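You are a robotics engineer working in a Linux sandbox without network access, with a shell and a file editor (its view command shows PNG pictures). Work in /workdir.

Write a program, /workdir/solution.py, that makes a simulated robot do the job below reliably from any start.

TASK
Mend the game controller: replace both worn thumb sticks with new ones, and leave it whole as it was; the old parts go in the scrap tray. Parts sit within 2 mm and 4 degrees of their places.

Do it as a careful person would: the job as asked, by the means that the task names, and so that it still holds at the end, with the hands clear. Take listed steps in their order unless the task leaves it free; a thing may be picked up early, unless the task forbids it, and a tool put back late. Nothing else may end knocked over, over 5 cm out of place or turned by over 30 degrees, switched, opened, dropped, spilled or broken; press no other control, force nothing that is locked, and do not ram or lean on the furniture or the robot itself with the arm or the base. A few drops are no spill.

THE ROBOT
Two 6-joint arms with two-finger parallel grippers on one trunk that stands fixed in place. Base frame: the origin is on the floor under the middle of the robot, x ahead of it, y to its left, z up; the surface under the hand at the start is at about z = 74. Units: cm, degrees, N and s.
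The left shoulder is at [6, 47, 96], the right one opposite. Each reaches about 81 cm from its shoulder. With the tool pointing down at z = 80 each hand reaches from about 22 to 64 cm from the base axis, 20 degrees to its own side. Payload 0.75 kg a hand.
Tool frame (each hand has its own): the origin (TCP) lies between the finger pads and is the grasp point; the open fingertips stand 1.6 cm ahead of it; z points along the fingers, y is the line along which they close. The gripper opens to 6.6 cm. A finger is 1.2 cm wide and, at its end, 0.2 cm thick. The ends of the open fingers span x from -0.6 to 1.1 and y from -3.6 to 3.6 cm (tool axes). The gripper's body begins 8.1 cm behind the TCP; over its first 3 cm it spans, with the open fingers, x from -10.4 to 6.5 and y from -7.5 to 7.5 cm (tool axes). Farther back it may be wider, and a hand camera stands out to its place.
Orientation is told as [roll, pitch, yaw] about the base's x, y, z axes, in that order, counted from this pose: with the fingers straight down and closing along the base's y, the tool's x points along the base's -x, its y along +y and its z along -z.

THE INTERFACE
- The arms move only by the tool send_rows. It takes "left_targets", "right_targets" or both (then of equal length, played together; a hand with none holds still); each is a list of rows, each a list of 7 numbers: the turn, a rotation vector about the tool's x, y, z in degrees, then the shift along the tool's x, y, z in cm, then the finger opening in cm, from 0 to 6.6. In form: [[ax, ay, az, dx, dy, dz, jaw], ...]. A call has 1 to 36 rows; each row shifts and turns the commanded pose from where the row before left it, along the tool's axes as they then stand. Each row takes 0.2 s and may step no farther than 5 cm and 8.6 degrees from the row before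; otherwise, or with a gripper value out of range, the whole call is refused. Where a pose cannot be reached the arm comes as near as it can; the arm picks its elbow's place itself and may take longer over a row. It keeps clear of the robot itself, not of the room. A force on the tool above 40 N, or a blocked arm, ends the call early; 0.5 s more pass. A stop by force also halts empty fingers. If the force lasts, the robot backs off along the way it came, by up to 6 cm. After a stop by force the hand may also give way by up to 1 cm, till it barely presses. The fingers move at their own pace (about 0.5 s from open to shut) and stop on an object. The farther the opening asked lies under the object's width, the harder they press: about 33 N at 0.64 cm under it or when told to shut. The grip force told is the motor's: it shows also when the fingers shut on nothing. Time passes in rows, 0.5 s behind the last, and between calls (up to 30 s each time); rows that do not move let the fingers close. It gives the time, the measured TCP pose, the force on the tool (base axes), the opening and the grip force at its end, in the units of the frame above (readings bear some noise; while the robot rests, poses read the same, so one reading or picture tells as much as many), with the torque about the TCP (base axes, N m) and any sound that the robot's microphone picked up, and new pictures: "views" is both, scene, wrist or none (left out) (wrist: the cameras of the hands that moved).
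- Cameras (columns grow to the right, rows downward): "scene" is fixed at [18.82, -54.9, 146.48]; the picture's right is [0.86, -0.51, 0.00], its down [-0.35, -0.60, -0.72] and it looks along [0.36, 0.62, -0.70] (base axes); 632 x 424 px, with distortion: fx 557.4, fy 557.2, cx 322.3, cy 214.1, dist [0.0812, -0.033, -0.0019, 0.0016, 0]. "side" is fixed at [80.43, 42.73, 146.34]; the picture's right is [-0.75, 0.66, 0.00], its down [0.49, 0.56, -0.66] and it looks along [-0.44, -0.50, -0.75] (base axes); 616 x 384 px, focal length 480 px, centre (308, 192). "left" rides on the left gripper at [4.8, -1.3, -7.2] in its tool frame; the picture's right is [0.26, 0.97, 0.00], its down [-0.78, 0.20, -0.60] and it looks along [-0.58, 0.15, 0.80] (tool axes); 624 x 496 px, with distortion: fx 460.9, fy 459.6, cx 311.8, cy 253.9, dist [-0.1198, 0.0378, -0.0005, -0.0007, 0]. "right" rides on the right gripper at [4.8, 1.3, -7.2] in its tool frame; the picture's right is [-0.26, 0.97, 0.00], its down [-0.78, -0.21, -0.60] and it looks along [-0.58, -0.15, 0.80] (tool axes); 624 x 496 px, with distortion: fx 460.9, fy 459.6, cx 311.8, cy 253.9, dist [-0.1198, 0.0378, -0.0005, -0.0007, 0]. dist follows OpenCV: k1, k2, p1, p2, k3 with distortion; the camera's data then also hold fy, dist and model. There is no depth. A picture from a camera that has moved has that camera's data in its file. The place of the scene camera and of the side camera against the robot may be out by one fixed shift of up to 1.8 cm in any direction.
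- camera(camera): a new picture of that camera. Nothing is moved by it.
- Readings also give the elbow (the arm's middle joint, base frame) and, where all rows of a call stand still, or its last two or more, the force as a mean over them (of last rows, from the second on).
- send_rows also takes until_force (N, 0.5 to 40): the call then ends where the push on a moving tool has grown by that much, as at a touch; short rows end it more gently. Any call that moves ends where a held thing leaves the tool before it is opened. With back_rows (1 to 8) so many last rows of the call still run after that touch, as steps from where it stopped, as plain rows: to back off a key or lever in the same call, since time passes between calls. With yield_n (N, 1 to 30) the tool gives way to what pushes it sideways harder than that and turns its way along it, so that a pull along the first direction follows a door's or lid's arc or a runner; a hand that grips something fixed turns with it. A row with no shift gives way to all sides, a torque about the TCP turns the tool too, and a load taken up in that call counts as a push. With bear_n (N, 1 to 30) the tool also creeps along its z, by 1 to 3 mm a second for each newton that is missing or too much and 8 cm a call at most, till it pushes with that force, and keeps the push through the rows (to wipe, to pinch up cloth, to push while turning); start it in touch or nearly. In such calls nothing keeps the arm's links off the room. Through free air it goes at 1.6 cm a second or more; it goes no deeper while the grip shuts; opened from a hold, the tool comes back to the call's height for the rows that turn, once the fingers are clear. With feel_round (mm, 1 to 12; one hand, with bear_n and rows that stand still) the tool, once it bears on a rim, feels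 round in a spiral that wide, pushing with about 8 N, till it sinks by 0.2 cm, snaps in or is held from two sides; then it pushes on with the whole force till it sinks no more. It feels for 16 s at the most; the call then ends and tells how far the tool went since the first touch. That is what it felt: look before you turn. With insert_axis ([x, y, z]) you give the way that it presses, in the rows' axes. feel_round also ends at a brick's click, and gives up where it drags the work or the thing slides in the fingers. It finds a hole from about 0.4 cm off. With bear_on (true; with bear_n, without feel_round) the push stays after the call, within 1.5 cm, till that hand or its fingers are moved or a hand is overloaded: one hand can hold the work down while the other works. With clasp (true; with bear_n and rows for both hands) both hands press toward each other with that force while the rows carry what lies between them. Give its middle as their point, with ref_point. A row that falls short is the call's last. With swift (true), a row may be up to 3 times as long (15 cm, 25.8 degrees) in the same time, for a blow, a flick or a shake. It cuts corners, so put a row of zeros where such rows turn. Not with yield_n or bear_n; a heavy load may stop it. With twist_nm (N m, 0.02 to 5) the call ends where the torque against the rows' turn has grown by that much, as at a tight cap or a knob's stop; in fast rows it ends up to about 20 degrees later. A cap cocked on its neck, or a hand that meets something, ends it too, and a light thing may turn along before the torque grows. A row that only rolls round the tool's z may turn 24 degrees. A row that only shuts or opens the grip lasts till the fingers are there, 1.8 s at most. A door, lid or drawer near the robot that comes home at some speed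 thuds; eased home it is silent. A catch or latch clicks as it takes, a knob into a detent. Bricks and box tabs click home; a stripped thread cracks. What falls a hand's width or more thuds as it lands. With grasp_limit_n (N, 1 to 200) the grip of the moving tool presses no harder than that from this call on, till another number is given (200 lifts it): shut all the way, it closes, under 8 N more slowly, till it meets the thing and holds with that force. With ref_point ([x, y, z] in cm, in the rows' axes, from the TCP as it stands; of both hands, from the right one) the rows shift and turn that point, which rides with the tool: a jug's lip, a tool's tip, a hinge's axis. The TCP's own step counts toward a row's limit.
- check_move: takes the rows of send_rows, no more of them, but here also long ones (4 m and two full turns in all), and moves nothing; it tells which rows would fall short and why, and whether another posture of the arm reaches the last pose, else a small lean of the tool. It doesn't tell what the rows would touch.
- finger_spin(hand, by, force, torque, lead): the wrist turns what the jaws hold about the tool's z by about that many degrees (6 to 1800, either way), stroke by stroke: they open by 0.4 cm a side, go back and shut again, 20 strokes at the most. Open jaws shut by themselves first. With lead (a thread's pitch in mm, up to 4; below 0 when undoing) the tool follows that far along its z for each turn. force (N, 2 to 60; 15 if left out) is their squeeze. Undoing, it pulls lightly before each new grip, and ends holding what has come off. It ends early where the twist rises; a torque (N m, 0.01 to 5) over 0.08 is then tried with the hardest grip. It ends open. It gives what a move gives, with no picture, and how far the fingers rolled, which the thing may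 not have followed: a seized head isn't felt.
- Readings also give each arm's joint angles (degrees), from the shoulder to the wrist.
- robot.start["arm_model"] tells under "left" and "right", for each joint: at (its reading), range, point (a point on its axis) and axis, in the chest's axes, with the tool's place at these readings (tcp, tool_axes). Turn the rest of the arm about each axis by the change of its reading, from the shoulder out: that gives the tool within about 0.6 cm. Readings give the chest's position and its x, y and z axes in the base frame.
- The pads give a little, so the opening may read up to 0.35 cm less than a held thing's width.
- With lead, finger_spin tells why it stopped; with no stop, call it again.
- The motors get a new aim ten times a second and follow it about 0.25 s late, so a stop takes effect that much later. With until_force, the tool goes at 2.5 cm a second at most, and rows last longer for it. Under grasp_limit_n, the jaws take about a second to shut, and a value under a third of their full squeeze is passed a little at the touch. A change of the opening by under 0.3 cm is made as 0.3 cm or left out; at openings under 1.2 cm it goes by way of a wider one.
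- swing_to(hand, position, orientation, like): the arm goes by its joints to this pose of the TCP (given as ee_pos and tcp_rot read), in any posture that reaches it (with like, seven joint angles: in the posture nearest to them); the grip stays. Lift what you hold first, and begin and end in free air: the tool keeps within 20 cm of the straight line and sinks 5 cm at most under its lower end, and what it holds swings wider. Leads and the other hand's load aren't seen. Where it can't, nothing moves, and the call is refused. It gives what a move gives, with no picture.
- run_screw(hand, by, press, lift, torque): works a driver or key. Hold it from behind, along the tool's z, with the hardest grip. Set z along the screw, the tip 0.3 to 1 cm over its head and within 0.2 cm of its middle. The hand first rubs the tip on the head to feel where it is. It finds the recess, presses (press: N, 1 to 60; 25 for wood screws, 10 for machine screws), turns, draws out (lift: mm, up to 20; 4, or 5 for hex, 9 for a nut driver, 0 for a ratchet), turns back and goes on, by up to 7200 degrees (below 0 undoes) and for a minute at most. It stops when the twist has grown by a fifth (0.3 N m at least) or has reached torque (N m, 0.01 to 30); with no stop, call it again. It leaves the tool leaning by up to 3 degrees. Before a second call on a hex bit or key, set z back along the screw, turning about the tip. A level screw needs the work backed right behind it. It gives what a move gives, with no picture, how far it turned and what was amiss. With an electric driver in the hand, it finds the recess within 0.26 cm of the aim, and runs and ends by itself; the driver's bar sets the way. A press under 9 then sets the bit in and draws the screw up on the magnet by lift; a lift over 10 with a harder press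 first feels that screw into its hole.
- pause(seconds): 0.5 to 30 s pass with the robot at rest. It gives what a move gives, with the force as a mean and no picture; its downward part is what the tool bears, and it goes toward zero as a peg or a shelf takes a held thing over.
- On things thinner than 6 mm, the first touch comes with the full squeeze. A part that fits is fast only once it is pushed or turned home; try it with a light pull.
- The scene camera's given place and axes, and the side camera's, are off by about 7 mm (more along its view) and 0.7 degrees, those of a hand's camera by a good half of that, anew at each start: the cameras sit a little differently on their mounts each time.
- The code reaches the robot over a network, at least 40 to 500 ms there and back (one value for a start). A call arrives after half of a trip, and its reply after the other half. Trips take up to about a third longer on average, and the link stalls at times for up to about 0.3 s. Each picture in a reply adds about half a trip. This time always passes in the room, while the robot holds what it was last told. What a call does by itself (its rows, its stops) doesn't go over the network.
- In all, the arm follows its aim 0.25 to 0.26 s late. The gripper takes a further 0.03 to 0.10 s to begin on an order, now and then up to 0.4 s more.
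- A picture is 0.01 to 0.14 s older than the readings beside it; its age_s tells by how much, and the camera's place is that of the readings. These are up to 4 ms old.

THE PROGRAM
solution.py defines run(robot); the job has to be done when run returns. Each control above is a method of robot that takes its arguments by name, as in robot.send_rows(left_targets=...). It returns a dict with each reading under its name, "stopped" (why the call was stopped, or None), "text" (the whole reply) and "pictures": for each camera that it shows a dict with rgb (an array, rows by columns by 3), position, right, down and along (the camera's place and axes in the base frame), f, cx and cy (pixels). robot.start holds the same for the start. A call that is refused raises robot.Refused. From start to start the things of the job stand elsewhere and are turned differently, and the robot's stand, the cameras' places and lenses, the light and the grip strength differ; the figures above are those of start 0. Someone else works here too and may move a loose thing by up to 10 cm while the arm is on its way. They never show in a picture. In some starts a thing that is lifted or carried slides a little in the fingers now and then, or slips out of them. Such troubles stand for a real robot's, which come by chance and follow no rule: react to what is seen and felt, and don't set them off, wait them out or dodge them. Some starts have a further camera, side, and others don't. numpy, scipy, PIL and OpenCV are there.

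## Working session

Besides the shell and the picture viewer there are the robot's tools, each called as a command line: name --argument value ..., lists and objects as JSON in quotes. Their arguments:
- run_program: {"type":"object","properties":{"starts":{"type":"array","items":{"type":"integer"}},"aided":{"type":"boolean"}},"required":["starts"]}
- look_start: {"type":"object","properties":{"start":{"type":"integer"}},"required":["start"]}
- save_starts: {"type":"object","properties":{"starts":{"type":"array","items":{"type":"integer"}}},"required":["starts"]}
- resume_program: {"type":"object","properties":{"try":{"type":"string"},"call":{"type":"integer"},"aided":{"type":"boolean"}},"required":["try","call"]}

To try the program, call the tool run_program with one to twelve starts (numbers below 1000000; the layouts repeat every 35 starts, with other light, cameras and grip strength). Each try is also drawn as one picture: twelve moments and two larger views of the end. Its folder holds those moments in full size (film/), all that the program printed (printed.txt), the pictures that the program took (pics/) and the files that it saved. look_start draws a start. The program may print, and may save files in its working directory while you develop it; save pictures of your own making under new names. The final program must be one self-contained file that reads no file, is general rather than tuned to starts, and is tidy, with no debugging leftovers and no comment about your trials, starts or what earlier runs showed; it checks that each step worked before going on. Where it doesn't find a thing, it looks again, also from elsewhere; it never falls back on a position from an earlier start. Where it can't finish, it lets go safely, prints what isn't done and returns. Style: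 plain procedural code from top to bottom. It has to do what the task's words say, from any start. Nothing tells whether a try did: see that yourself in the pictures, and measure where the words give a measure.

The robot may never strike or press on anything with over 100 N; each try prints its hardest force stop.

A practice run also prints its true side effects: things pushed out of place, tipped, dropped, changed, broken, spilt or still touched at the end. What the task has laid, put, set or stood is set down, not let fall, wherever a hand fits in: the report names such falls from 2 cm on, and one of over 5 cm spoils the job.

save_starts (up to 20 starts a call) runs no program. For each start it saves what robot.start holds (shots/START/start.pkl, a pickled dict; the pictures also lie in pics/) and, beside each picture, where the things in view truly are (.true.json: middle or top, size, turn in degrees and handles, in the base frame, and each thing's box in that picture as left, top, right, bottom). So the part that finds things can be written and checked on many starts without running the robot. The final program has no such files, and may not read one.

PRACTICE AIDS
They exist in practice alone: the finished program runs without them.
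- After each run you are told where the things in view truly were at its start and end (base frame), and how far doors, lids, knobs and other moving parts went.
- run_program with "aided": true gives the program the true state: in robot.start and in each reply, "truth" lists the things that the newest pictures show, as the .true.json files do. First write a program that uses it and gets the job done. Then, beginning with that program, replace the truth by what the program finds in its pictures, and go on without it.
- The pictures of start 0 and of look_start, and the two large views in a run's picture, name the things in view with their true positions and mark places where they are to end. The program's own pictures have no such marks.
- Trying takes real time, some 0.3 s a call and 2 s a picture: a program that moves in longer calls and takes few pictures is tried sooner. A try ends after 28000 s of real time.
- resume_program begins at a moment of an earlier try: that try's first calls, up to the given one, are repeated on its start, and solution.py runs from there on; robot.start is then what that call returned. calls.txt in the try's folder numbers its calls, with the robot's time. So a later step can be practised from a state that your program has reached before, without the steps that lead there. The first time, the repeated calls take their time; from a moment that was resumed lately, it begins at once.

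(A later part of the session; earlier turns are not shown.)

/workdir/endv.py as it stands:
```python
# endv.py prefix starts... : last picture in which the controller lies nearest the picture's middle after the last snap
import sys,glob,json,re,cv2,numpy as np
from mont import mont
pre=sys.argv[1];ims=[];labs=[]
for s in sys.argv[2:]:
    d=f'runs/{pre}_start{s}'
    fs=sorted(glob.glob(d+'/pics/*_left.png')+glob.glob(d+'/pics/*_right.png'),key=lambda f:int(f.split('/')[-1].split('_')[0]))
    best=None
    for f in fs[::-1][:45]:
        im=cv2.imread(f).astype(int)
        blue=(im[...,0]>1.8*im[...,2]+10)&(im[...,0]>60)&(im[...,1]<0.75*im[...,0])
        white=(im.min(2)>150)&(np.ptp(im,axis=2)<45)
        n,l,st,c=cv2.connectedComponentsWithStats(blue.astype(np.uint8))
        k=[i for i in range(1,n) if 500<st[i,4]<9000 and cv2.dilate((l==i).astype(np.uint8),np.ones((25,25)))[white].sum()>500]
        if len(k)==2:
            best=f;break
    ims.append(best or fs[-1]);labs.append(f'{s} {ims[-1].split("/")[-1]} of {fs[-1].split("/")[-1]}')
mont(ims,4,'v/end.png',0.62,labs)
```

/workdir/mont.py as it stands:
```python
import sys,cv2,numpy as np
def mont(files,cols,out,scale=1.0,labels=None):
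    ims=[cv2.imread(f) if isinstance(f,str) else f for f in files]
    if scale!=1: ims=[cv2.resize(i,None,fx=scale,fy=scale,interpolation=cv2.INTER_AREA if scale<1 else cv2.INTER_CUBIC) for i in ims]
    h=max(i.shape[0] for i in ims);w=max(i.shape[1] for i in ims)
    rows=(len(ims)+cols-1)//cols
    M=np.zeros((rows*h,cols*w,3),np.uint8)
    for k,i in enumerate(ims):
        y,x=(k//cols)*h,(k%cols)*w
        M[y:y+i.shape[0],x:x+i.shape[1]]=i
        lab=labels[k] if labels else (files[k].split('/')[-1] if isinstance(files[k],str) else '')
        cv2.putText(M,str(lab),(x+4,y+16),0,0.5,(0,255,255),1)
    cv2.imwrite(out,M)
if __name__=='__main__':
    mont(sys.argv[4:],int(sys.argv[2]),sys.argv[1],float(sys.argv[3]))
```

```bash
cd /workdir && cat src/f_plan.py src/h_job.py
```

```text
# ---------------------------------------------------------------- planning
# S["lying"] holds the poses of the things on the table, S["fitted"] the names of the parts in
# the controller, S["mat"] where the table has been seen free. An ease of zero is good; at -2
# the hand touches something or the arm is at a limit.

STAND = [(np.eye(4), box(-20, 19, -80, 80, 0, 86)), (np.eye(4), box(-20, 17.5, -80, 80, 0, 89))]
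WORK_YAWS = (-102, -110, -92)
REST = {"left": pose(34, 35, TABLE + 25, 80, 20), "right": pose(34, -35, TABLE + 25, -80, 20)}


def place_of(name):
    return S["lying"]["controller"] @ SEAT[name] if name in S["fitted"] else S["lying"].get(name)


def solids_of(name, T):
    parts = S["fitted"] if name == "controller" else ()
    return [(T, B) for B in SOLID[kind_of(name)]] + [solid for part in parts for solid in solids_of(part, T @ SEAT[part])]


def points_of(name, T):
    return carry(T, box_points(SOLID[kind_of(name)], 1.2))


def solids(*without):
    return [solid for name, T in S["lying"].items() if name not in without for solid in solids_of(name, T)]


def in_tray(name):
    return abs((inv(S["lying"]["tray"]) @ S["lying"][name])[:2, 3]).max() < 5.5


def holder(W):
    return [(W @ HOLD, B) for B in hand_boxes(3.0)]


def depth(mask):
    """How far each cell lies inside the mask, small holes aside."""
    mask = cv2.morphologyEx(mask.astype(np.uint8), cv2.MORPH_CLOSE, np.ones((7, 7)))
    return cv2.distanceTransform(np.pad(mask, 1), cv2.DIST_L2, 5)[1:-1, 1:-1] * CELL


def map_table(mat, blue_mat):
    """Keep how far each cell lies inside the mat, and how far ahead the table is free."""
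    for name, T in S["lying"].items():
        points = carry(inv(T), GRID)[..., :2]
        for B in SOLID[kind_of(name)]:
            mat = mat | np.all((points > B[0, :2] - 2) & (points < B[1, :2] + 2), axis=2)
    S["mat"] = depth(mat)
    far = np.max(GRID[..., 0] * (depth(mat | blue_mat) > 1.5), axis=0, initial=50)
    S["far"] = cv2.erode(far[None], np.ones((1, 17)))[0]


def ease(hand, G, jaw, obstacles, margin=2.5):
    """The least of a hand pose's margins: to the arm's limits, to the robot's stand and the obstacles, and
    to whatever stands leaning back beyond the free table."""
    span, angles, _ = posture(hand, frame(S[hand]["tilt"].T @ G[:3, :3], G[:3, 3]))
    least = min(60.6 - span, (-9 - angles[1]) / 2.5, (120 - abs(angles[3])) / 8, (angles[4] - 2) / 8, (126 - angles[4]) / 5,
                (175 - abs(angles[5])) / 8) - margin
    if least < -2:
        return least
    points = carry(G, hand_points(jaw))
    ahead = np.min(S["far"][cells(points)[1]] + 0.5 * (points[:, 2] - TABLE) - points[:, 0])
    room = clearance(points, STAND + obstacles) - 0.5
    return min(least, ahead, room, 4 * room)


def choose(options, score):
    """An early option that scores well, else the first that scores zero, else the best. Gives its score too."""
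    best = None, -99
    for n, option in enumerate(options):
        value = score(option)
        if value > best[1] + 0.1:
            best = option, value
        if best[1] >= max(0, 0.5 - n / 200):
            break
    return best


def free_spots(name, near, yaws, obstacles, hands=("left",)):
    """Poses within the hands' reach where a part has mat and room around it, the nearest first."""
    points = points_of(name, pose())
    places = GRID[::6, ::6, :2][S["mat"][::6, ::6] > 3]
    for hand in hands:
        places = places[norm(places - SHOULDER[hand][:2], axis=1) < 64]
    for x, y in places[np.argsort(norm(places - near[:2, 3], axis=1))]:
        for yaw in yaws:
            T = pose(x, y, near[2, 3], yaw)
            placed = carry(T, points)
            if S["mat"][cells(placed)].min() > 2 and clearance(placed, obstacles) > 2.5:
                yield T


def fitting_grip(name, twist=0):
    return pose(0, 0, GRIP[kind_of(name)][0], 180 + twist, 20)


def openings(name, grip):
    """The fingers' opening before and after they close on a part in this grip."""
    return GRIP[name + " bridge" if name in GATE and abs(grip[0, 1]) > 0.7 else kind_of(name)][1:]


def carrying_grips(name):
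    """The usual ways to grip a lying part. A toppled stick is taken by its base, best with the hand
    leaning toward its cap, or else end to end."""
    T, z = S["lying"][name], GRIP[kind_of(name)][0]
    if toppled(T):
        by_base = [pose(z=0.25, pitch=lean - tilt_of(T)) @ pose(z=-0.35, yaw=yaw) for lean in (35, 10, -15) for yaw in (0, 180)]
        return by_base + [pose(z=1.2, pitch=-tilt_of(T)) @ pose(z=-0.2, yaw=yaw, pitch=lean) for lean in (20, -20) for yaw in (90, -90)]
    pitches, yaws = ((20, 35), range(0, 360, 30)) if name in STICKS else ((20, 35, 0, -20), (180, 0))
    return [pose(0, 0, z + 0.15 * (pitch > 20), yaw, pitch) for pitch in pitches for yaw in yaws]


def cramped_grips(name):
    """Further ways to grip a part that lies close to something, or at the edge of the hands' reach."""
    if name in GATE:
        middle = pose(0, SEAT["new 1"][1, 3] - SEAT[name][1, 3], GRIP[name + " bridge"][0])
        return [middle @ pose(yaw=yaw) @ pose(-pitch / 80, pitch=pitch) for pitch in (20, 0, -20) for yaw in (90, -90)]
    if name in STICKS and not toppled(S["lying"][name]):
        return [pose(0, 0, GRIP["new"][0] + 0.15, yaw, pitch) for pitch in (15, 35, -20, -35) for yaw in range(0, 360, 15)]
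    return []


def carrying_ease(hand, name, grip, A, B, obstacles, allowance=0):
    """The ease of taking a part from A to B in one grip. The allowance makes up for a cramped start."""
    jaw, width = openings(name, grip)
    end = (41 - max(tilt_of(A @ grip), tilt_of(B @ grip))) / 3
    if end > -2:
        end = min(end, ease(hand, B @ grip, min(jaw, width + 1.5), obstacles))
    least = end if end < -2 else min(end, ease(hand, A @ grip, jaw, obstacles))
    if least < -2:
        return least - 3
    start = raised(A @ grip, 5)
    way = between(hand, start, raised(B @ grip, 5), 3)
    least = min(least, 27 - len(way), *(ease(hand, G, jaw, obstacles) for G in [start, *way[::-2]]))
    return least if least < -2 else min(least + allowance, end)


def plan_shift(name, spots, grips=()):
    """A hand, a grip and one of the spots to carry a lying part to, and their ease."""
    T, around = S["lying"][name], solids(name)
    obstacles = {"left": around + (holder(S["lying"]["controller"]) if S["holding"] else []), "right": around}
    takes, best = [], -99
    for group in [grips] if grips else [carrying_grips(name), cramped_grips(name)]:
        if best < -1:
            takes += [(hand, grip, min(ease(hand, raised(T @ grip, dz), openings(name, grip)[0], obstacles[hand]) for dz in (0, 5)))
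                      for hand in HANDS for grip in group]
            best = max(value for *_, value in takes)
    if best < -2:
        return None, best
    allowance = max(0, 0.5 - best)
    takes = [(hand, grip) for hand, grip, value in takes if value + allowance >= 0]
    return choose(((hand, grip, spot) for spot in spots for hand, grip in takes),
                  lambda o: carrying_ease(o[0], name, o[1], T, o[2], obstacles[o[0]], allowance))


def plan_fitting(name, T, W, twists=(0, -15, 15, -30)):
    """A grip on a part at T and the seat to press it into, and their ease. A stick fits either way round."""
    turns = [(twist, flip) for twist in twists for flip in (0, 180)] if name in NEW else [(0, 0)]
    options = [(fitting_grip(name, twist + flip), SEAT[name] @ pose(yaw=flip)) for twist, flip in turns]
    obstacles = solids(name, "controller") + holder(W)
    return choose(options, lambda o: carrying_ease("left", name, o[0], T, W @ o[1], obstacles))


def work_ease(W):
    """The ease of holding the controller at W and working on it."""
    obstacles = solids("controller", *NEW)
    return min(ease("right", W @ HOLD, 5.5, obstacles, 3), (20 - abs(wrap(yaw_of(W) + 100))) / 10,
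               *(ease("left", W @ SEAT[name] @ fitting_grip(name), 6.6, obstacles, 4.5) for name in WORN))


def plan_work():
    """Where the controller is to lie for the work."""
    W = S["lying"]["controller"]
    spots = free_spots("controller", W, WORK_YAWS, solids("controller", *NEW))
    return W if work_ease(W) >= -0.5 else choose(spots, work_ease)[0]


# ---------------------------------------------------------------- taking the controller apart

def pop():
    """Pull a gripped part harder, a little at a time, till its catches let go. Give up if it binds,
    so that the controller rises with it: at once the first time, later with each new try."""
    start, caught = where("left"), S["caught"]
    move("left", raised(start, 0.2), step=0.1, touching=True)
    for _ in range(16):
        check_load("left")
        rise = where("left")[2, 3] - start[2, 3]
        bound = S["caught"] == len(S["fitted"]) and push("left") < -6.5
        if bound and rise > min(0.3 + 0.3 * S["tries"], 1.3):
            break
        if S["caught"] < caught or rise > 1.0 and not bound:
            say("   POP", _, gap(start, where("left"))[3:], "pop" * (S["caught"] < caught))  #DEV
            return
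        slide("left", 0.25)
    raise Trouble(f"the {S['left']['load']} does not come loose")


def stir(radius):
    """Circle the fingertips ever wider by turning the hand about its wrist."""
    aim = S["left"]["aim"]
    wrist = carry(aim, (0.36, 0, 21.55))
    turns = [turn(np.degrees((0.1 + radius * t) / 21.55) * np.array([np.cos(20 * t), np.sin(20 * t), 0])) for t in np.linspace(0, 1, 32)]
    send("left", [frame(R, wrist - R @ wrist) @ aim for R in turns] + [aim] * 2)


def caps_stayed(before, after, W, lift):
    """Whether both caps look as they did in their seats, rather than lifted with the part."""
    for name in WORN:
        cap = W @ SEAT[name] @ pose(z=2.39)
        pattern = patch_of(before, cap)[12:-12, 12:-12]
        seated, lifted = (cv2.matchTemplate(patch_of(after, raised(cap, dz)), pattern, cv2.TM_CCOEFF_NORMED).max() for dz in (0, lift))
        say("   CAP", name, seated, lifted)  #DEV
        if lifted > seated:
            return False
    return True


def thread_up(name):
    """Lift the loosened plate or retainer past the caps, which only just fit its openings."""
    gate, room = GATE[name]
    W = S["lying"]["controller"]
    move("left", placing("left", raised(W @ SEAT[name], 0.5)), step=0.3, touching=True)
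    for attempt in range(20):
        before = look_at_load("left")
        seen = look(before, "caps on " + name, W, 0.2)
        W = W if seen is None else seen
        off = inv(W @ SEAT[name]) @ load_of("left")
        say("   UP", attempt, show(off), seen is None)  #DEV
        if attempt and max(abs(off[0, 3]), abs(off[1, 3]) + 2.3 * abs(off[1, 0])) < room * (1 + attempt / 5):
            slide("left", gate + 0.5 - off[2, 3])
            for radius in (0.2, 0.3):
                say("   TRY", show(inv(W @ SEAT[name]) @ load_of("left")))  #DEV
                if (inv(W @ SEAT[name]) @ load_of("left"))[2, 3] < gate + 0.2:
                    stir(radius)
            lift = (inv(W @ SEAT[name]) @ load_of("left"))[2, 3] - gate
            if lift > 0.2:
                slide("left", 0.9 - lift)
                after = take_picture("left")
                lift = (inv(W @ SEAT[name]) @ load_of("left"))[2, 3] - gate
                say("   PASS", lift); truth("worn", "game")  #DEV
                if lift > 0.5 and caps_stayed(before, after, W, lift):
                    slide("left", 3.0 - gate - lift)
                    return
        approach("left", placing("left", raised(W @ SEAT[name], gate - 0.22)), gate / 2)
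    raise Trouble(f"the {name} does not pass the caps")


def take_off(name):
    """Pull a part off the controller and lay it on the mat."""
    if name not in S["fitted"]:
        return
    hold()
    W, grip = S["lying"]["controller"], fitting_grip(name)
    obstacles = solids("controller") + holder(W)
    near = level(S["lying"]["tray"], W[2, 3]) if name in WORN else W @ pose(-18, 0)
    spots = free_spots(name, near, yaw_of(W) + np.array([0, -30, 15, -60, -85]), solids() + holder(W))
    spot, value = choose(spots, lambda T: carrying_ease("left", name, grip, W @ SEAT[name], T, obstacles))
    say("PARK", name, show(spot), value)  #DEV
    if value < -2:
        raise Trouble(f"there is no room for the {name}")
    grasp("left", name, grip)
    if S.get("loosened") != name:
        pop()
    S["loosened"] = name
    if name in GATE:
        thread_up(name)
    S["fitted"].remove(name)
    S["caught"] = int(np.clip(S["caught"], 0, len(S["fitted"])))
    S["lying"][name] = spot
    look_at_load("left")
    set_down("left", spot)


# ---------------------------------------------------------------- putting it together

# The height of a fitted part's top, and the opening with which the fingertips press on it.
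TOP = {"new": (2.39, 0), "retainer": (0.8, 3.0), "plate": (1.1, 4.4)}

# How high over its seat a part is lined up.
HOVER = {"new": 0.45, "retainer": 2.1, "plate": 1.9}


def press_home(caught):
    """Push harder till so many parts have caught, then ease off. Gives whether they have."""
    for _ in range(9):
        if S["caught"] < caught and push("left") < 32:
            shove("left", 4)
            say("   PUSH", S["reply"]["left_contact_force"], S["caught"])  #DEV
    shove("left", 2 - push("left"))
    return S["caught"] >= caught


def press_in(name, seat):
    """Line the held part up over its seat, feel it in and press till it snaps."""
    W, in_place = S["lying"]["controller"], name in S["fitted"]
    hover, stroke = (0.4, -0.35) if in_place else (HOVER[kind_of(name)], -0.8)
    for attempt in range(7):
        picture = look_at_load("left")
        if name == "plate":
            seen = look(picture, "new caps", W, 0.2) if in_place else None
        else:
            seen = see(picture, "controller", W, hiding=[(kind_of(name), load_of("left"))])
        W = W if seen is None else seen
        off = inv(W @ seat) @ load_of("left")
        say("   OFF", show(off), seen is None)  #DEV
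        if attempt and abs(off[:2, 3]).max() < (0.15 if in_place else 0.06):
            break
        approach("left", placing("left", raised(W @ seat, hover)), stroke)
    S["lying"]["controller"] = W
    caught = S["caught"] + 1
    slide("left", -off[2, 3] - 0.3)
    say("   DOWN", show(inv(W @ seat) @ load_of("left")))  #DEV
    for _ in range(3):
        if S["caught"] >= caught:
            break
        feel(10, 3)
        look_at_load("left")
        off = inv(W @ seat) @ load_of("left")
        say("   FELT", show(off), S["caught"]); truth("face", "retain", "new", "game")  #DEV
        if off[2, 3] < 0.5:
            break
    return press_home(caught)


def press_on(name):
    """Press with the fingertips on a part that lies in its place."""
    top, jaw = TOP[kind_of(name)]
    S["left"]["jaw"] = 4.4
    G = inspect() @ SEAT[name] @ pose(0.45 * (name in NEW), 0, top + 0.2, 180, 20)
    say("AGAIN", name)  #DEV
    travel("left", raised(G, 2), jaw)
    come_to("left", raised(G, 0.4), 0.25)
    lower("left")
    press_home(len(S["fitted"]))
    take_picture("left"); truth("face", "retain", "new", "game")  #DEV
    move("left", raised(G, 3), step=0.8)


def square_up(name):
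    """Grip a part that lies askew in its place, and press it in straight."""
    say("SQUARE", name)  #DEV
    grasp("left", name, fitting_grip(name))
    press_in(name, SEAT[name])
    release("left", 4.8)
    inspect()
    truth("face", "retain", "new", "game")  #DEV


def make_fast():
    """If a fitted part has not caught, or was heard to come loose again, work on one after the other till it has."""
    sticks = [name for name in NEW if name in S["fitted"]]
    uppermost = [name for name in ("plate", "retainer") if name in S["fitted"]][:1] or sticks
    for remedy, names in ((press_on, uppermost), (square_up, uppermost), (press_on, sticks)):
        for name in names:
            if S["caught"] < len(S["fitted"]):
                hold()
                remedy(name)
    if S["caught"] < len(S["fitted"]):
        raise Trouble("a part lies loose in the controller")
    S["caught"] = len(S["fitted"])


def put_on(name):
    """Fetch a part from the mat and snap it into the controller."""
    if name in S["fitted"]:
        return make_fast()
    W = S["lying"]["controller"]
    lay_ready(name, W, holder(W))
    hold()
    W = S["lying"]["controller"]
    (grip, seat), value = plan_fitting(name, S["lying"][name], W)
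    say("FIT", name, show(grip), value)  #DEV
    grasp("left", name, grip)
    carry_over("left", W @ seat)
    for _ in range(2):
        snapped = press_in(name, seat)
        threaded = name in GATE and (inv(S["lying"]["controller"] @ seat) @ load_of("left"))[2, 3] < 0.7
        if snapped or threaded:
            break
    else:
        raise Trouble(f"the {name} does not snap in")
    S["fitted"].add(name)
    del S["lying"][name]
    release("left", 4.8)
    say("   HOME", show(inv(W @ seat) @ where("left")))  #DEV
    inspect()
    truth("face", "retain", "new", "game")  #DEV
    make_fast()


# ---------------------------------------------------------------- the job

def begin(robot):
    S.update(robot=robot, left={}, right={}, lying={}, fitted={"plate", "retainer", *WORN}, holding=False,
             missed=set(), fallen=set(), caught=4, far=np.full(GRID.shape[1], 50.0))
    note(robot.start)
    for hand in HANDS:
        arm = S[hand]
        arm.update(aim=read(hand), jaw=6.6, load=None, tilt=np.eye(3), side=np.zeros(6), sag=np.zeros(6), miss=np.zeros(6), play=PLAY)


def measure_cameras():
    """Measure each hand's camera against its fingers, against another background if need be."""
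    for hand in HANDS:
        S[hand]["eye"], quality = find_fingers(take_picture(hand))
        for place in SWEEP[hand][:3]:
            if quality < 0.7:
                S[hand]["eye"], quality = find_fingers(view_from_above(hand, *place))


def tray_spots():
    tray = S["lying"]["tray"]
    for x, y in ((2.2, 2.2), (-2.2, -2.2), (2.2, -2.2), (-2.2, 2.2)):
        if all(apart(tray @ pose(x, y), S["lying"][name]) > 4 for name in WORN):
            yield from (level(tray @ pose(x, y, 0, yaw), tray[2, 3] + 0.4) for yaw in range(0, 360, 45))


def tray_view(picture, spot):
    """Where to hold a stick, turned as at its spot, for the hand's camera to see most of the tray."""
    hand, tray = picture["hand"], S["lying"]["tray"]

    def worth(T):
        G = placing(hand, T)
        seen = showing(picture, inv(G @ S[hand]["eye"]) @ tray, EDGES["tray"], fingers_in(picture))
        return min(seen.sum(), 120) - 2 * apart(T, spot) + 50 * min(0, ease(hand, G, 2.0, solids(S[hand]["load"])))
    return max((frame(spot[:3, :3], carry(tray, (x, y, 4.6))) for x in range(-8, 9, 2) for y in range(-8, 9, 2)), key=worth)


def scrap(name):
    """Set a worn stick down in the tray, handing it on across the mat if need be."""
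    if in_tray(name):
        return
    let_go()
    plan, value = plan_in_stages(name, tray_spots, range(0, 360, 90))
    if value < -2:
        raise Trouble(f"there is no way to get the {name} into the tray")
    hand, grip, spot = plan
    say("SCRAP", name, hand, show(grip), show(spot), value)  #DEV
    use(hand)
    grasp(hand, name, grip)
    tray = S["lying"]["tray"]
    carry_over(hand, tray_view(look_at_load(hand), spot))
    say("   VIEW", show(inv(tray) @ where(hand)), showing(dict(look_at_load(hand)), inv(where(hand) @ S[hand]["eye"]) @ tray, EDGES["tray"], fingers_in(dict(hand=hand, jaw=1.69))).sum())  #DEV
    seen = find(hand, "tray", tray, 2.5, 4)
    set_down(hand, level(seen @ inv(tray) @ spot, seen[2, 3] + 0.4))


def put_back():
    """Lay the controller where it was found."""
    make_fast()
    let_go()
    W, home = S["lying"]["controller"], S["home"]
    free = clearance(points_of("controller", home), solids("controller")) > 0.5
    if free and (apart(W, home) > 2.5 or twisted(W, home) > 15):
        shift("controller", *plan_shift("controller", [home]))
    if S["caught"] < len(S["fitted"]):
        raise Trouble("a part of the controller came loose")


def recover():
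    """After a mishap: set down what a hand still holds, let go, and look for what was missed."""
    for hand in HANDS:
        name = S[hand]["load"]
        if name in S["fitted"]:
            lower(hand)
            release(hand)
            let_go()
        elif name:
            set_down(hand, S["lying"][name])
        elif (hand == "left" or not S["holding"]) and where(hand)[2, 3] < TABLE + 8:
            release(hand)
    if S["tries"] > 1:
        let_go()
    for name in S["missed"] - S["fallen"]:
        search(name)
    for name in list(S["fallen"]):
        retrieve(name)


def withdraw():
    """Set down what is still held, let go and take the hands clear."""
    for hand in HANDS:
        if S[hand]["load"]:
            lower(hand)
            release(hand)
    let_go()
    for hand in HANDS:
        travel(hand, REST[hand], 6.6)


def attempt(step, *arguments):
    """Do a step; after a mishap, put things right and try it again. Gives whether it was done."""
    for tries in range(10):
        S["tries"] = tries
        try:
            if tries and step is not withdraw:
                recover()
            step(*arguments)
            return True
        except (Trouble, S["robot"].Refused) as trouble:
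            print(f"Trouble: {trouble}.")
            say("TROUBLE", trouble); take_picture("left"); truth("")  #DEV
    return False


STEPS = [("measure the hand cameras", measure_cameras), ("find the parts", survey),
         *((f"take the {name} off", take_off, name) for name in ("plate", "retainer", *WORN)),
         *((f"put the {name} on", put_on, name) for name in (*NEW, "retainer", "plate")),
         *((f"put the {name} in the tray", scrap, name) for name in WORN), ("put the controller back", put_back)]


def run(robot):
    begin(robot)
    for n, (_, *step) in enumerate(STEPS):
        if not attempt(*step):
            print("Not done:", "; ".join(words for words, *_ in STEPS[n:]))
            break
    else:
        print("Both thumb sticks are replaced, and the worn ones are in the scrap tray.")
    if not attempt(withdraw):
        print("Not done: take the hands clear")
```

```bash
cd /workdir && cat src/g_act.py src/z_dev.py; cat main.py md.py m224.py off.py
```

```text
# ---------------------------------------------------------------- finding things

SWEEP = {"left": [(44, 30), (44, 18), (44, 6), (44, -8), (61, -2), (63, 14), (63, 30), (32, 24), (32, 6)],
         "right": [(40, -8), (55, -8), (50, -22)]}


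def viewpoint(hand, x, y):
    """A pose high over the table from which the hand's camera sees the place x, y beside the fingers."""
    side = 1 if hand == "left" else -1
    aim = np.array([x, y + 6 * side]) - SHOULDER[hand][:2]
    place = aim * min(1, 53 / norm(aim))
    return frame(turn(lean_to(np.r_[place - aim, 60])) @ pose(yaw=80 * side, pitch=32)[:3, :3],
                 (*(SHOULDER[hand][:2] + place), TABLE + 28))


def view_from_above(hand, x, y):
    use(hand)
    travel(hand, viewpoint(hand, x, y), 6.6)
    return take_picture(hand)


def search(name):
    """Find a thing on the table: where it was last, then all over the mat. A part that does not show by its
    colour is next sought as a fallen one, by its edges alone."""
    kind, last = kind_of(name), S["lying"].get(name)
    views = [(hand, *place) for hand in (HANDS[::-1] if kind == "tray" else HANDS) for place in SWEEP[hand]]
    if last is not None:
        views.sort(key=lambda view: norm(last[:2, 3] - view[1:]) + 20 * (view[0] == "right" and S["holding"]))
        views.insert(0, (views[0][0], *last[:2, 3]))
    taken = {other: place_of(other) for other in STICKS if name in STICKS and other != name and place_of(other) is not None}
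    twins = [T for other, T in taken.items() if kind_of(other) == kind]
    opened = name == "controller" and "plate" not in S["fitted"]
    for hand, x, y in views:
        picture = view_from_above(hand, x, y)
        if name in S["fallen"] or opened:
            found = fallen_parts(picture, "board" if opened else kind, x, y, yaw_of(last), [(kind, T) for T in taken.values()])
        else:
            found = [T for T in sightings(picture, kind) if all(apart(T, twin) > 3 for twin in twins)]
        if found:
            T = found[0] if last is None else min(found, key=lambda T: apart(T, last))
            flipped = kind == "retainer" and twisted(T, last) > 90
            S["lying"][name] = (T if name in S["fallen"] else level(T, TABLE)) @ pose(yaw=180 * flipped)
            S["missed"].discard(name)
            return
    if last is not None and kind != "tray":
        S["fallen"].add(name)
    raise Trouble(f"the {name} was not found")


def survey():
    """Find the tray, the controller and the new sticks, and map the free mat."""
    right, left = ([view_from_above(hand, *place) for place in SWEEP[hand][:7]] for hand in HANDS[::-1])
    for name, pictures in (("controller", right), ("tray", right), ("controller", left)):
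        found = [(apart(T, eye_of(picture)), T) for picture in pictures for T in sightings(picture, name)]
        if found:
            S["lying"][name] = level(min(found, key=lambda f: f[0])[1], TABLE)
    sticks = []
    for seen in sorted((sightings(picture, "new") for picture in left), key=len, reverse=True):
        sticks += [T for T in seen if all(apart(T, other) > 4.5 for other in sticks)]
    S["lying"].update(zip(NEW, (level(T, TABLE) for T in sticks)))
    for name in ("controller", "tray", *NEW):
        if name not in S["lying"]:
            search(name)
    S["home"] = S["lying"]["controller"]
    map_table(*np.any([laid_flat(picture, 0)[1:] for picture in right + left], axis=0))
    dump(right + left)  #DEV


def see(picture, name, guess, reach=0.4, twist=0, hiding=(), turns=(0,)):
    """Where a part is, be it on the table or in the controller. Gives None if it is not near the guess."""
    kind, others = kind_of(name), list(hiding)
    if name == "controller" or name in S["fitted"]:
        W = guess @ inv(SEAT[name])
        others += [(kind_of(other), W @ SEAT[other]) for other in S["fitted"] - {"plate", kind}]
        if kind != "retainer" and "plate" not in S["fitted"]:
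            W = look(picture, "board", W, reach, twist, others=others)
            return None if W is None else W @ SEAT[name]
    return look(picture, kind, guess, reach, twist, others=others, turns=turns, askew=8 * (name in S["fallen"]))


def find(hand, name, guess, reach=0.4, twist=0, otherwise="missed"):
    """Look at a part that must be near the guess, and keep its place."""
    T = see(take_picture(hand), name, guess, reach, twist, turns=(0, 90) if name in NEW and not toppled(guess) else (0,))
    if T is None:
        S[otherwise].add("controller" if name in S["fitted"] else name)
        raise Trouble(f"the {name} is not where it was")
    if name in S["fitted"]:
        S["lying"]["controller"] = T @ inv(SEAT[name])
    else:
        S["lying"][name] = T
    return T


# ---------------------------------------------------------------- handling things

def overhead(hand, G):
    """The upright pose high above G and nearer the shoulder, with the wrist turned as it is at G."""
    reach = G[:2, 3] - SHOULDER[hand][:2]
    T = pose(*SHOULDER[hand][:2] + reach * min(1, 43 / norm(reach)), TABLE + 24, yaw_of(G))
    return T @ pose(yaw=posture(hand, T)[1][5] - posture(hand, G)[1][5])


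def travel(hand, G, jaw):
    """Take the empty hand to G: straight across if there is room, else by way of the open air."""
    A, B = (raised(T, max(0, TABLE + 6.5 - T[2, 3])) for T in (where(hand), G))
    obstacles = solids() + (holder(S["lying"]["controller"]) if S["holding"] and hand == "left" else [])
    routes = [A, B], [A, overhead(hand, A), overhead(hand, B), B]
    direct, round_about = (min(ease(hand, T, jaw, obstacles, 0.7) for ends in zip(route, route[1:])
                               for T in between(hand, *ends, 3)) for route in routes)
    S[hand]["jaw"] = jaw
    if "stopped" in move(hand, *routes[int(direct < min(0, round_about - 0.2))], G, step=3.5):
        raise Trouble(f"the {hand} hand was stopped on its way")


def use(hand):
    """Clear the way for one hand."""
    other = HANDS[hand == "left"]
    if hand == "right":
        let_go()
    if not (other == "right" and S["holding"]) and apart(where(other), REST[other]) > 3:
        travel(other, REST[other], 6.6)


def hold():
    """The right hand grips a handle and presses the controller onto the table."""
    if S["holding"]:
        if push("right") < 10:
            shove("right", 18 - push("right"))
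        return
    arrange()
    use("right")
    W = S["lying"]["controller"]
    travel("right", W @ pose(0.3, -2, 8) @ HOLD, 5.5)
    W = find("right", "controller", W, 2.5, 8)
    for back in (4, 1.5):
        move("right", W @ HOLD @ pose(z=back), step=1.5)
        W = find("right", "controller", W, 0.8)
    for _ in range(2):
        move("right", W @ HOLD, step=0.5)
    S["holding"] = True
    set_jaw("right", 0)
    if abs(opening("right") - 3.0) > 0.4:
        raise Trouble("the handle was not gripped")
    shove("right", 18)
    inspect(2.5)


def let_go():
    """The right hand leaves the handle, if it holds it."""
    if S["holding"]:
        S["holding"] = False
        shove("right", 1 - push("right"))
        set_jaw("right", 5.5)
        move("right", where("right") @ pose(z=3), raised(where("right") @ pose(z=3), 4), step=1)


def inspect(reach=0.4):
    """Look at the controller from where the work on it is done."""
    W = S["lying"]["controller"]
    travel("left", W @ pose(0, 0, 6.5, 180, 20), S["left"]["jaw"])
    return find("left", "controller", W, reach, 8 if reach > 1 else 0)


def come_to(hand, G, tolerance):
    """Come down to G, and again till the hand is close enough to it."""
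    for _ in range(4):
        approach(hand, G, -0.8)
        miss = gap(where(hand), G)[3:]
        if max(norm(miss[:2]), abs(miss[2])) < tolerance or miss[2] < -1:
            break
    if norm(miss) > 3 * tolerance:
        raise Trouble(f"the {hand} hand does not get to its part")


def grasp(hand, name, grip):
    """Close on a part, and measure how it sits in the hand."""
    jaw, width = openings(name, grip)
    guess = place_of(name)
    travel(hand, raised(guess @ grip, 5), jaw)
    T = find(hand, name, guess, 1.6, 4)
    if norm(gap(guess, T)[:3]) > 45:
        raise Trouble(f"the {name} is turned otherwise than it seemed")
    come_to(hand, raised(T @ grip, 2.2), 0.4)
    T = find(hand, name, T)
    come_to(hand, T @ grip, 0.17)
    set_jaw(hand, 0)
    say("   GRASPED", name, opening(hand), show(inv(T) @ where(hand)))  #DEV
    if not (2.1 < opening(hand) < 2.8 if toppled(T) else abs(opening(hand) - width) < 0.2):
        raise Trouble(f"the {name} was not gripped")
    seen = see(take_picture(hand), name, T)
    S[hand].update(load=name, width=opening(hand), held=inv(where(hand)) @ (T if seen is None else seen))


def load_of(hand):
    """The pose of the part in the hand."""
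    return where(hand) @ S[hand]["held"]


def placing(hand, T):
    """The hand's pose that brings its part to T."""
    return T @ inv(S[hand]["held"])


def check_load(hand):
    """Make sure that the part is still between the fingers."""
    name = S[hand]["load"]
    if abs(opening(hand) - S[hand]["width"]) > 0.35:
        S[hand]["load"] = None
        if name not in S["fitted"]:
            S["lying"][name] = level(load_of(hand), TABLE)
            S["fallen"].add(name)
        raise Trouble(f"the {name} slipped out of the fingers")


def look_at_load(hand):
    """Measure again how the part sits in the fingers. Gives the picture."""
    picture = take_picture(hand)
    check_load(hand)
    T = look(picture, kind_of(S[hand]["load"]), load_of(hand), 0, askew=4)
    if T is not None:
        S[hand]["held"] = inv(where(hand)) @ T
    return picture


def lowest(name, T):
    return points_of(name, T)[:, 2].min()


def floor_under(name):
    """The table's height, as the hand that took the part has seen it."""
    return min(lowest(name, S["lying"][name]), S["lying"]["controller"][2, 3] + 1)


def carry_over(hand, target):
    """Take the held part over the target, all the way no higher than the things under it need."""
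    name, held, obstacles = S[hand]["load"], S[hand]["held"], []
    floor = floor_under(name)
    for other in S["lying"].keys() - {name}:
        doubt = 0 if other == "controller" and S["holding"] else 1.3
        obstacles += [(T, B + box(-doubt, doubt, -doubt, doubt, 0, 0)) for T, B in solids_of(other, level(S["lying"][other], floor))]
    way, needed = [where(hand), *between(hand, where(hand), placing(hand, target), 1.5)], []
    for G in way:
        points = points_of(name, G @ held)
        lifts = floor - points[:, 2].min() + np.linspace(1.5, 4.8, 12)
        needed.append(G[2, 3] + next((dz for dz in lifts if clearance(points + (0, 0, dz), obstacles) > 0.95), lifts[-1]))
    needed[0], needed[-1] = max(needed[0], way[0][2, 3]), max(needed[-1], way[-1][2, 3])
    way = [raised(G, max(z - max(abs(k - n) - 1, 0) for n, z in enumerate(needed)) - G[2, 3]) for k, G in enumerate(way)]
    say("   CARRY", name, np.array([lowest(name, G @ held) - floor for G in way]).round(1))  #DEV
    for path, step in ((way[:1], 0.8), (way[1:], 2)):
        heard = move(hand, *path, step=step, flowing=True)
        check_load(hand)
        if "stopped" in heard:
            raise Trouble(f"the {hand} hand was stopped while it carried the {name}")


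def lower(hand):
    """Go down till the held part bears, then take the weight off it."""
    for _ in range(14):
        z = where(hand)[2, 3]
        slide(hand, -0.5)
        short = where(hand)[2, 3] - z + 0.5
        if short > 0.3:
            slide(hand, short)
            return


def release(hand, least=3.2):
    """Open the fingers and lift them straight off. The short first lift shows where the hand drifts to."""
    G = where(hand)
    S[hand]["load"] = None
    set_jaw(hand, float(np.clip(opening(hand) + 1.5, least, 6.6)))
    move(hand, raised(G, 0.8), step=0.4)
    move(hand, raised(G, 1.2), raised(G, 4.5), step=0.8)


def set_down(hand, spot):
    """Carry the held part to the spot, put it down, let go, and see that it lies there."""
    name = S[hand]["load"]
    carry_over(hand, spot)
    look_at_load(hand)
    move(hand, placing(hand, raised(spot, 1.5)), placing(hand, raised(spot, 1.0)), step=0.5)
    check_load(hand)
    lower(hand)
    S["lying"][name] = level(load_of(hand), load_of(hand)[2, 3])
    release(hand)
    if name not in S["fallen"]:
        find(hand, name, S["lying"][name], otherwise="fallen")


def shift(name, plan, value):
    """Carry a lying part as planned."""
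    if value < -2:
        raise Trouble(f"there is no way to move the {name}")
    hand, grip, spot = plan
    say("SHIFT", name, hand, show(grip), show(S["lying"][name]), "->", show(spot), value)  #DEV
    use(hand)
    grasp(hand, name, grip)
    set_down(hand, raised(spot, floor_under(name) - lowest(name, spot)))


def plan_in_stages(name, spots, yaws):
    """Plan to carry a stick to one of the spots. If it lies badly for that, first carry it to the middle
    of the mat, where both hands can get at it."""
    plan = plan_shift(name, spots())
    if plan[1] < -1:
        middle = free_spots(name, pose(40, 0, TABLE), yaws, solids(name), HANDS)
        shift(name, *plan_shift(name, (T for T in middle if apart(T, S["lying"][name]) > 3)))
        plan = plan_shift(name, spots())
    return plan


def lay_ready(name, W, kept):
    """See that a part is out of the way and lies so that the left hand can fit it."""
    T = S["lying"][name]
    if clearance(points_of(name, T), kept) > 1.5 and plan_fitting(name, T, W)[1] > (-0.5 if name in NEW else -1.2):
        return
    yaws = yaw_of(W) + np.array([0, 180, -30, 150, 90, -90])

    def spots():
        free = free_spots(name, S["lying"][name], yaws[:4], solids(name) + kept)
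        return (T for T in free if plan_fitting(name, T, W, [0])[1] >= 0.3)
    shift(name, *plan_in_stages(name, spots, yaws))


def arrange():
    """Lay the new sticks ready, and the controller where both hands can get at it."""
    start, W = S["lying"]["controller"], plan_work()
    if W is None:
        raise Trouble("there is no room to work on the controller")
    say("WORK", show(start), "->", show(W), work_ease(W))  #DEV
    way = [moved(start, t * gap(start, W)) for t in np.linspace(0, 1, 5)]
    for name in NEW:
        if name not in S["fitted"]:
            lay_ready(name, W, holder(W) + [solid for T in way for solid in solids_of("controller", T)])
    if W is not start:
        shift("controller", *plan_shift("controller", [W]))


def plan_relaying(name):
    """Plan to lay a fallen part on the free mat. A toppled stick is turned 70 degrees toward standing,
    which from its side is enough; if that cannot be reached, it is first laid where it can."""
    T, W = S["lying"][name], S["lying"]["controller"]
    obstacles = solids(name) + holder(W)
    if not toppled(T):
        return plan_shift(name, free_spots(name, level(T, W[2, 3]), yaw_of(T) + np.array([0, -30, 30, -90, 90]), obstacles))
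    grips = carrying_grips(name)[:2]
    standing = free_spots(name, level(T, W[2, 3] + 0.7), range(0, 360, 30), obstacles)
    plan = plan_shift(name, (spot @ pose(pitch=tilt_of(T) - 70) for spot in standing), grips)
    if plan[1] > -1:
        return plan
    lying = (spot @ pose(pitch=tilt_of(T)) for spot in free_spots(name, pose(40, 10, T[2, 3]), (80, 110, 50), obstacles))
    return plan_shift(name, (spot for spot in lying if any(ease("left", spot @ G, 4.4, obstacles) > 0.5 for G in grips)))


def retrieve(name):
    """Find a part that has fallen, and see that it lies upright with room round it, or in its place.
    If it lies too close to the controller to be gripped, the controller is moved."""
    let_go()
    for _ in range(6):
        search(name)
        T, W = S["lying"][name], S["lying"]["controller"]
        if name in GATE and apart(T, W @ SEAT[name]) < 2:
            use("left")
            travel("left", W @ pose(0, 0, 7.5, 180, 20), 6.6)
            if find("left", name, T, 1.6, 4)[2, 3] < (W @ SEAT[name])[2, 3] + 0.8:
                S["fitted"].add(name)
                del S["lying"][name]
                break
        elif name in WORN and in_tray(name):
            break
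        elif tilt_of(T) < 12 and clearance(points_of(name, T), solids(name)) > 0.5:
            S["lying"][name] = level(T, TABLE)
            break
        plan = plan_relaying(name)
        if plan[1] < -2 and name != "controller":
            spots = free_spots("controller", W, WORK_YAWS, solids("controller"))
            shift("controller", *plan_shift("controller", (T for T in spots if work_ease(T) > -0.5)))
        else:
            shift(name, *plan)
    else:
        raise Trouble(f"the {name} does not come to lie upright")
    S["fallen"].remove(name)


import pickle
np.set_printoptions(suppress=True, precision=2, linewidth=200)
LOG = open("log.txt", "a")
N = [0, 0]
def say(*a):
    print(*a, file=LOG, flush=True)
def show(T):
    return 'None' if T is None else '(%.2f %.2f %.2f | %.1f %.1f yaw %.1f)' % (*T[:3, 3], *lean_of(T)[:2], yaw_of(T))
def trace(hand, r):
    extra = [l[:140] for l in r['text'].split('\n') if not l.startswith(('left_', 'right_', 'chest', 'time_s', 'left joints', 'right joints'))]
    g = gap(read(hand), S[hand]['aim'])
    say('  t=%.1f' % r['time_s'], hand[0], show(where(hand)), 'F', r[hand + '_contact_force'], 'jaw', r[hand + '_gripper_width'], 'lag', g[3:], *extra)
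    S.setdefault('log', []).append(dict(h=hand, aim=S[hand]['aim'], r={k: v for k, v in r.items() if k != 'pictures'}))
def report(hand, G, heard):
    say('      miss', gap(G, where(hand))[3:], 'sag', S[hand]['sag'])
def keep(pic, *a):
    if S.get('offline'): return
    N[1] += 1
    pickle.dump(({k: v for k, v in pic.items() if k != 'log'}, eye_of(pic), a, set(S['fitted']), S['truth'].get('truth')), open('fallen%02d.pkl' % N[1], 'wb'))
def shown(pic, kind, E, T, solids, own, fits, reach):
    if reach == 7 and not S.get('verbose'): return
    N[0] += 1; W = eye_of(pic) @ T
    say('  see#%d' % N[0], pic['hand'][0], kind, *['%d/%d' % f[1:] for f in fits], show(W), 'hand in it', show(inv(W) @ where(pic['hand'], pic['read'])))
    if S.get('quiet'): return
    im = pic['rgb'][:, :, ::-1].copy(); E = E[showing(pic, T, E, [*solids, *((T, B) for B in own)])]
    if len(E):
        q, n, ok = nearest_edges(pic, T, E, 3); uv = project(pic, carry(T, E[:, :3])); ok &= norm(q - uv, axis=1) < 1.2
        for (u, v), g in zip(uv, ok): cv2.circle(im, (int(u * 8), int(v * 8)), 8, (0, 255, 0) if g else (0, 0, 255), -1, cv2.LINE_AA, 3)
    cv2.imwrite('see%03d_%s.jpg' % (N[0], kind), im)
def truth(*names, r=None):
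    for t in (r or S.get('truth', {})).get('truth', []):
        if any(n in t['name'] for n in names): say('   TRUTH', t['name'], t.get('centre'), t['yaw'], t.get('tilt'), t.get('foot_top_z'))
def true_poses(name, r=None):
    return [pose(*t['centre'][:2], t['foot_top_z'][0], t['yaw']) for t in (r or S['robot'].start)['truth'] if name in t['name'] and 'centre' in t]
def save(name, **k):
    say('SAVED', name, 't', S['reply']['time_s'])
    S['reply'] = {a: b for a, b in S['reply'].items() if a != 'pictures'}
    pickle.dump(({a: b for a, b in S.items() if a not in ('robot', 'truth')}, k), open(name + '.pkl', 'wb'))
def restore(robot, blob):
    import base64
    s, k = pickle.loads(base64.b64decode(blob)); S.update(s); S.update(robot=robot); return k
def count(robot): pass
def dump(pictures):
    for n, T in S['lying'].items(): say('LYING', n, show(T))
    pickle.dump([{k: v for k, v in p.items() if k != 'log'} for p in pictures], open('survey.pkl', 'wb'))
class Proxy:
    def __init__(s, robot): s.r = robot; s.open = None; s.start = robot.start; s.Refused = robot.Refused
    def __getattr__(s, k): return getattr(s.r, k)
    def send_rows(s, **k):
        if s.open:
            rows = k.get('left_targets') or k.get('right_targets')
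            for row in rows[-3:]: row[6] = s.open
            s.open = None
        return s.r.send_rows(**k)
_send, _carry_over = send, carry_over
def send(hand, aims, **o):
    """emulated drop: the jaws are opened for the last rows of a shortened move"""
    k = S.get('drop_in')
    if k is not None and S[hand]['load']:
        S['drop_in'] = k - len(aims) + 1
        if S['drop_in'] < 0:
            S['drop_in'] = None; S['robot'].open = min(6.6, opening(hand) + 1.6)
            say('EMULATED DROP', S[hand]['load'], 'row', k, 'of', len(aims))
            _send(hand, (aims + aims[-1:] * 3)[:k + 3]); _send(hand, [raised(S[hand]['aim'], 3)] * 2); S[hand]['lost'] = True
            return ' stopped'
    return _send(hand, aims, **o)
def carry_over(hand, target):
    name = S[hand]['load']; key = (S.get('step'), name)
    fresh = key not in S.setdefault('dropped', []); S['dropped'].append(key)
    if fresh and DROPS(*key):
        S['drop_in'] = int(RNG.uniform(2, 5 + max(apart(load_of(hand), target) / 2, twisted(load_of(hand), target) / 6)))
    _carry_over(hand, target); S['drop_in'] = None
DROPS = lambda step, name: False
RNG = np.random.default_rng()


def run(robot):
    robot = Proxy(robot)
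    if "BLOB" in globals():
        first = restore(robot, BLOB)["next"]
    else:
        begin(robot); measure_cameras(); first = 0
    for k, (words, *step) in list(enumerate(STEPS[1:]))[first:LAST]:
        say("=====", k, words); S["step"] = k
        if not attempt(*step):
            print("Not done:", words)
            break
        save("s%d" % (k + 1), next=k + 1)
    attempt(withdraw)
LAST = 99


def attempt(step, *arguments):
    """Do a step; after a mishap, put things right and try it again."""
    for tries in range(8):
        try:
            if tries:
                recover()
            step(*arguments)
            return True
        except Trouble as trouble:
            print(trouble); say("TROUBLE", trouble); take_picture("left"); truth("")
    return False


def run(robot):
    robot = Proxy(robot)
    if "BLOB" in globals():
        first = restore(robot, BLOB)["next"]
    else:
        begin(robot); first = 0
    for k, (words, *step) in list(enumerate(STEPS))[first:LAST]:
        say("=====", k, words); S["step"] = k
        if not attempt(*step):
            print("Not done:", words)
            break
        save("s%d" % (k + 1), next=k + 1)
    if S["holding"]:
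        let_go()
    for hand in HANDS:
        travel(hand, REST[hand], 6.6)
LAST = 99
DROPS = lambda step, name: RNG.random() < 0.4


def run(robot):
    begin(robot); measure_cameras()
    right, left = ([view_from_above(hand, *place) for place in SWEEP[hand][:7]] for hand in HANDS[::-1])
    for name, pictures in (("controller", right), ("tray", right), ("controller", left)):
        found = [(apart(T, eye_of(picture)), T) for picture in pictures for T in sightings(picture, name)]
        if found:
            S["lying"][name] = level(min(found, key=lambda f: f[0])[1], TABLE)
    sticks = []
    for seen in sorted((sightings(picture, "worn") for picture in left), key=len, reverse=True):
        sticks += [T for T in seen if all(apart(T, other) > 3 for other in sticks)]
    S["lying"].update(zip(WORN, (level(T, TABLE) for T in sticks)))
    S["home"] = S["lying"]["controller"]
    map_table(*np.any([laid_flat(picture, 0)[1:] for picture in right + left], axis=0))
    S.update(fitted={"new 1", "new 2", "retainer"}, caught=3, fallen={"plate"}, tries=1)
    S["lying"]["plate"] = S["lying"]["controller"] @ SEAT["plate"]
    for n, T in S['lying'].items(): say('LYING', n, show(T))
    recover()
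    print(attempt(put_on, "plate"))
    attempt(withdraw)
# offline helpers: rebuild a program picture from a run's pics folder
import json,cv2,glob,numpy as np
import solution as P
from solution import *
MOUNT={h:frame(np.c_[r,d,a],p) for h,(p,r,d,a) in dict(left=([4.8,-1.3,-7.2],[0.26,0.97,0],[-0.78,0.2,-0.6],[-0.58,0.15,0.8]),right=([4.8,1.3,-7.2],[-0.26,0.97,0],[-0.78,-0.21,-0.6],[-0.58,-0.15,0.8])).items()}
for h in MOUNT:
    u,_,v=np.linalg.svd(MOUNT[h][:3,:3]);MOUNT[h][:3,:3]=u@v
def pic(d,n,jaw=6.6):
    f=glob.glob(f'{d}/pics/{n:03d}_*.png')[0];hand=f[:-4].split('_')[-1]
    p=json.load(open(f[:-4]+'.json'));p['rgb']=cv2.imread(f)[:,:,::-1].copy()
    return dict(p,hand=hand,jaw=jaw,read=camera_pose(p)@inv(MOUNT[hand])@TIP)
def setup(d):
    S.update(left={},right={},lying={},fitted={"plate","retainer",*NEW},far=np.full(GRID.shape[1],70.),offline=True,quiet=True,truth={},fallen=set())
    for n,h in ((1,'left'),(2,'right')):
        S[h]['tilt']=np.eye(3);S[h]['eye'],q=find_fingers(pic(d,n))
```

```bash
cd /workdir && python3 endv.py 059 236 237 238 239 240 241 242 243 244 245 246 247 && cat t52.py && ls runs | sed 's/_start.*//' | uniq -c | tail -30 && ls runs/059_start242 && find runs -name 'fall*.pkl' | sed 's#/[^/]*$##' | sort | uniq -c; nproc
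```

```text
from off import *
from mont import mont
import pickle
def likeness(picture, distance, gain=1):
    size = min(int(4 * picture["f"] / distance), 127) * 2 + 1
    d = log_image(picture) - np.log(cv2.medianBlur(picture["rgb"], size) + np.float32(25))
    d = d + gain * (d - d.mean(2, keepdims=True))
    return dict(picture, log=-np.repeat(norm(d, axis=2, keepdims=True), 3, 2))
def draw(p,T,E,z=5,r=42):
    Tc=inv(eye_of(p))@T;c=project(p,carry(Tc,[(0,0,1.2)]))[0].astype(int)
    im=cv2.resize(cv2.convertScaleAbs(cv2.getRectSubPix(p['rgb'][:,:,::-1].copy(),(2*r+1,2*r+1),(float(c[0]),float(c[1]))),alpha=150/np.median(p['rgb'])),None,fx=z,fy=z,interpolation=cv2.INTER_CUBIC)
    for u,v in (project(p,carry(Tc,E[:,:3]))-c+r+0.5)*z: cv2.circle(im,(int(u),int(v)),1,(0,255,0),-1)
    return im
if __name__=='__main__':
    d='runs/059_start242';setup(d)
    for n in (393,395):sightings(pic(d,n),'tray')
    P.STICK_COLOURS['any']=(BRIGHTER,BRIGHTER);EDGES['any']=EDGES['worn'];P.is_blue=lambda *a:False
    ims=[]
    for n,x,y in ((393,36,-17),(395,36,-17),(398,36,-17),(466,36,-17)):
        p=likeness(pic(d,n),38)
        r=[match(p,'any',pose(x,y,TABLE)@pose(z=1.4,yaw=a,pitch=100),3,0,[],(15,15,15,3,3,1)) for a in range(0,360,15)]
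        r.sort(key=lambda m:-m[0]);print(n,[('%.2f'%m[0],m[1],show(m[2])) for m in r[:2]])
        T=max((m for m in r if m[2][1,2]>0.5),key=lambda m:m[0])[2]
        ims.append(draw(p,T,silhouette((inv(T)@eye_of(p))[:3,3],BRIGHTER,BRIGHTER),4))
    mont(ims,4,'v/a.png')
      1 030
      4 031
      6 032
      4 033
      1 034
      6 035
      2 036
      4 037
      1 038
      1 039
      1 040
      1 041
      2 042
      1 043
      1 044
      1 045
      1 046
      1 047
      6 048
      6 049
      1 050
     12 051
      1 052
      1 053
     12 054
     12 055
      1 056
      1 057
      1 058
     12 059
calls.txt
film
film.png
pics
printed.txt
solution.py
     28 runs/036_start124
      8 runs/037_start127
      5 runs/037_start128
     48 runs/037_start129
      8 runs/048_start131
      1 runs/049_start137
      1 runs/056_start224
      4 runs/057_start201
      4 runs/058_start201
2
```

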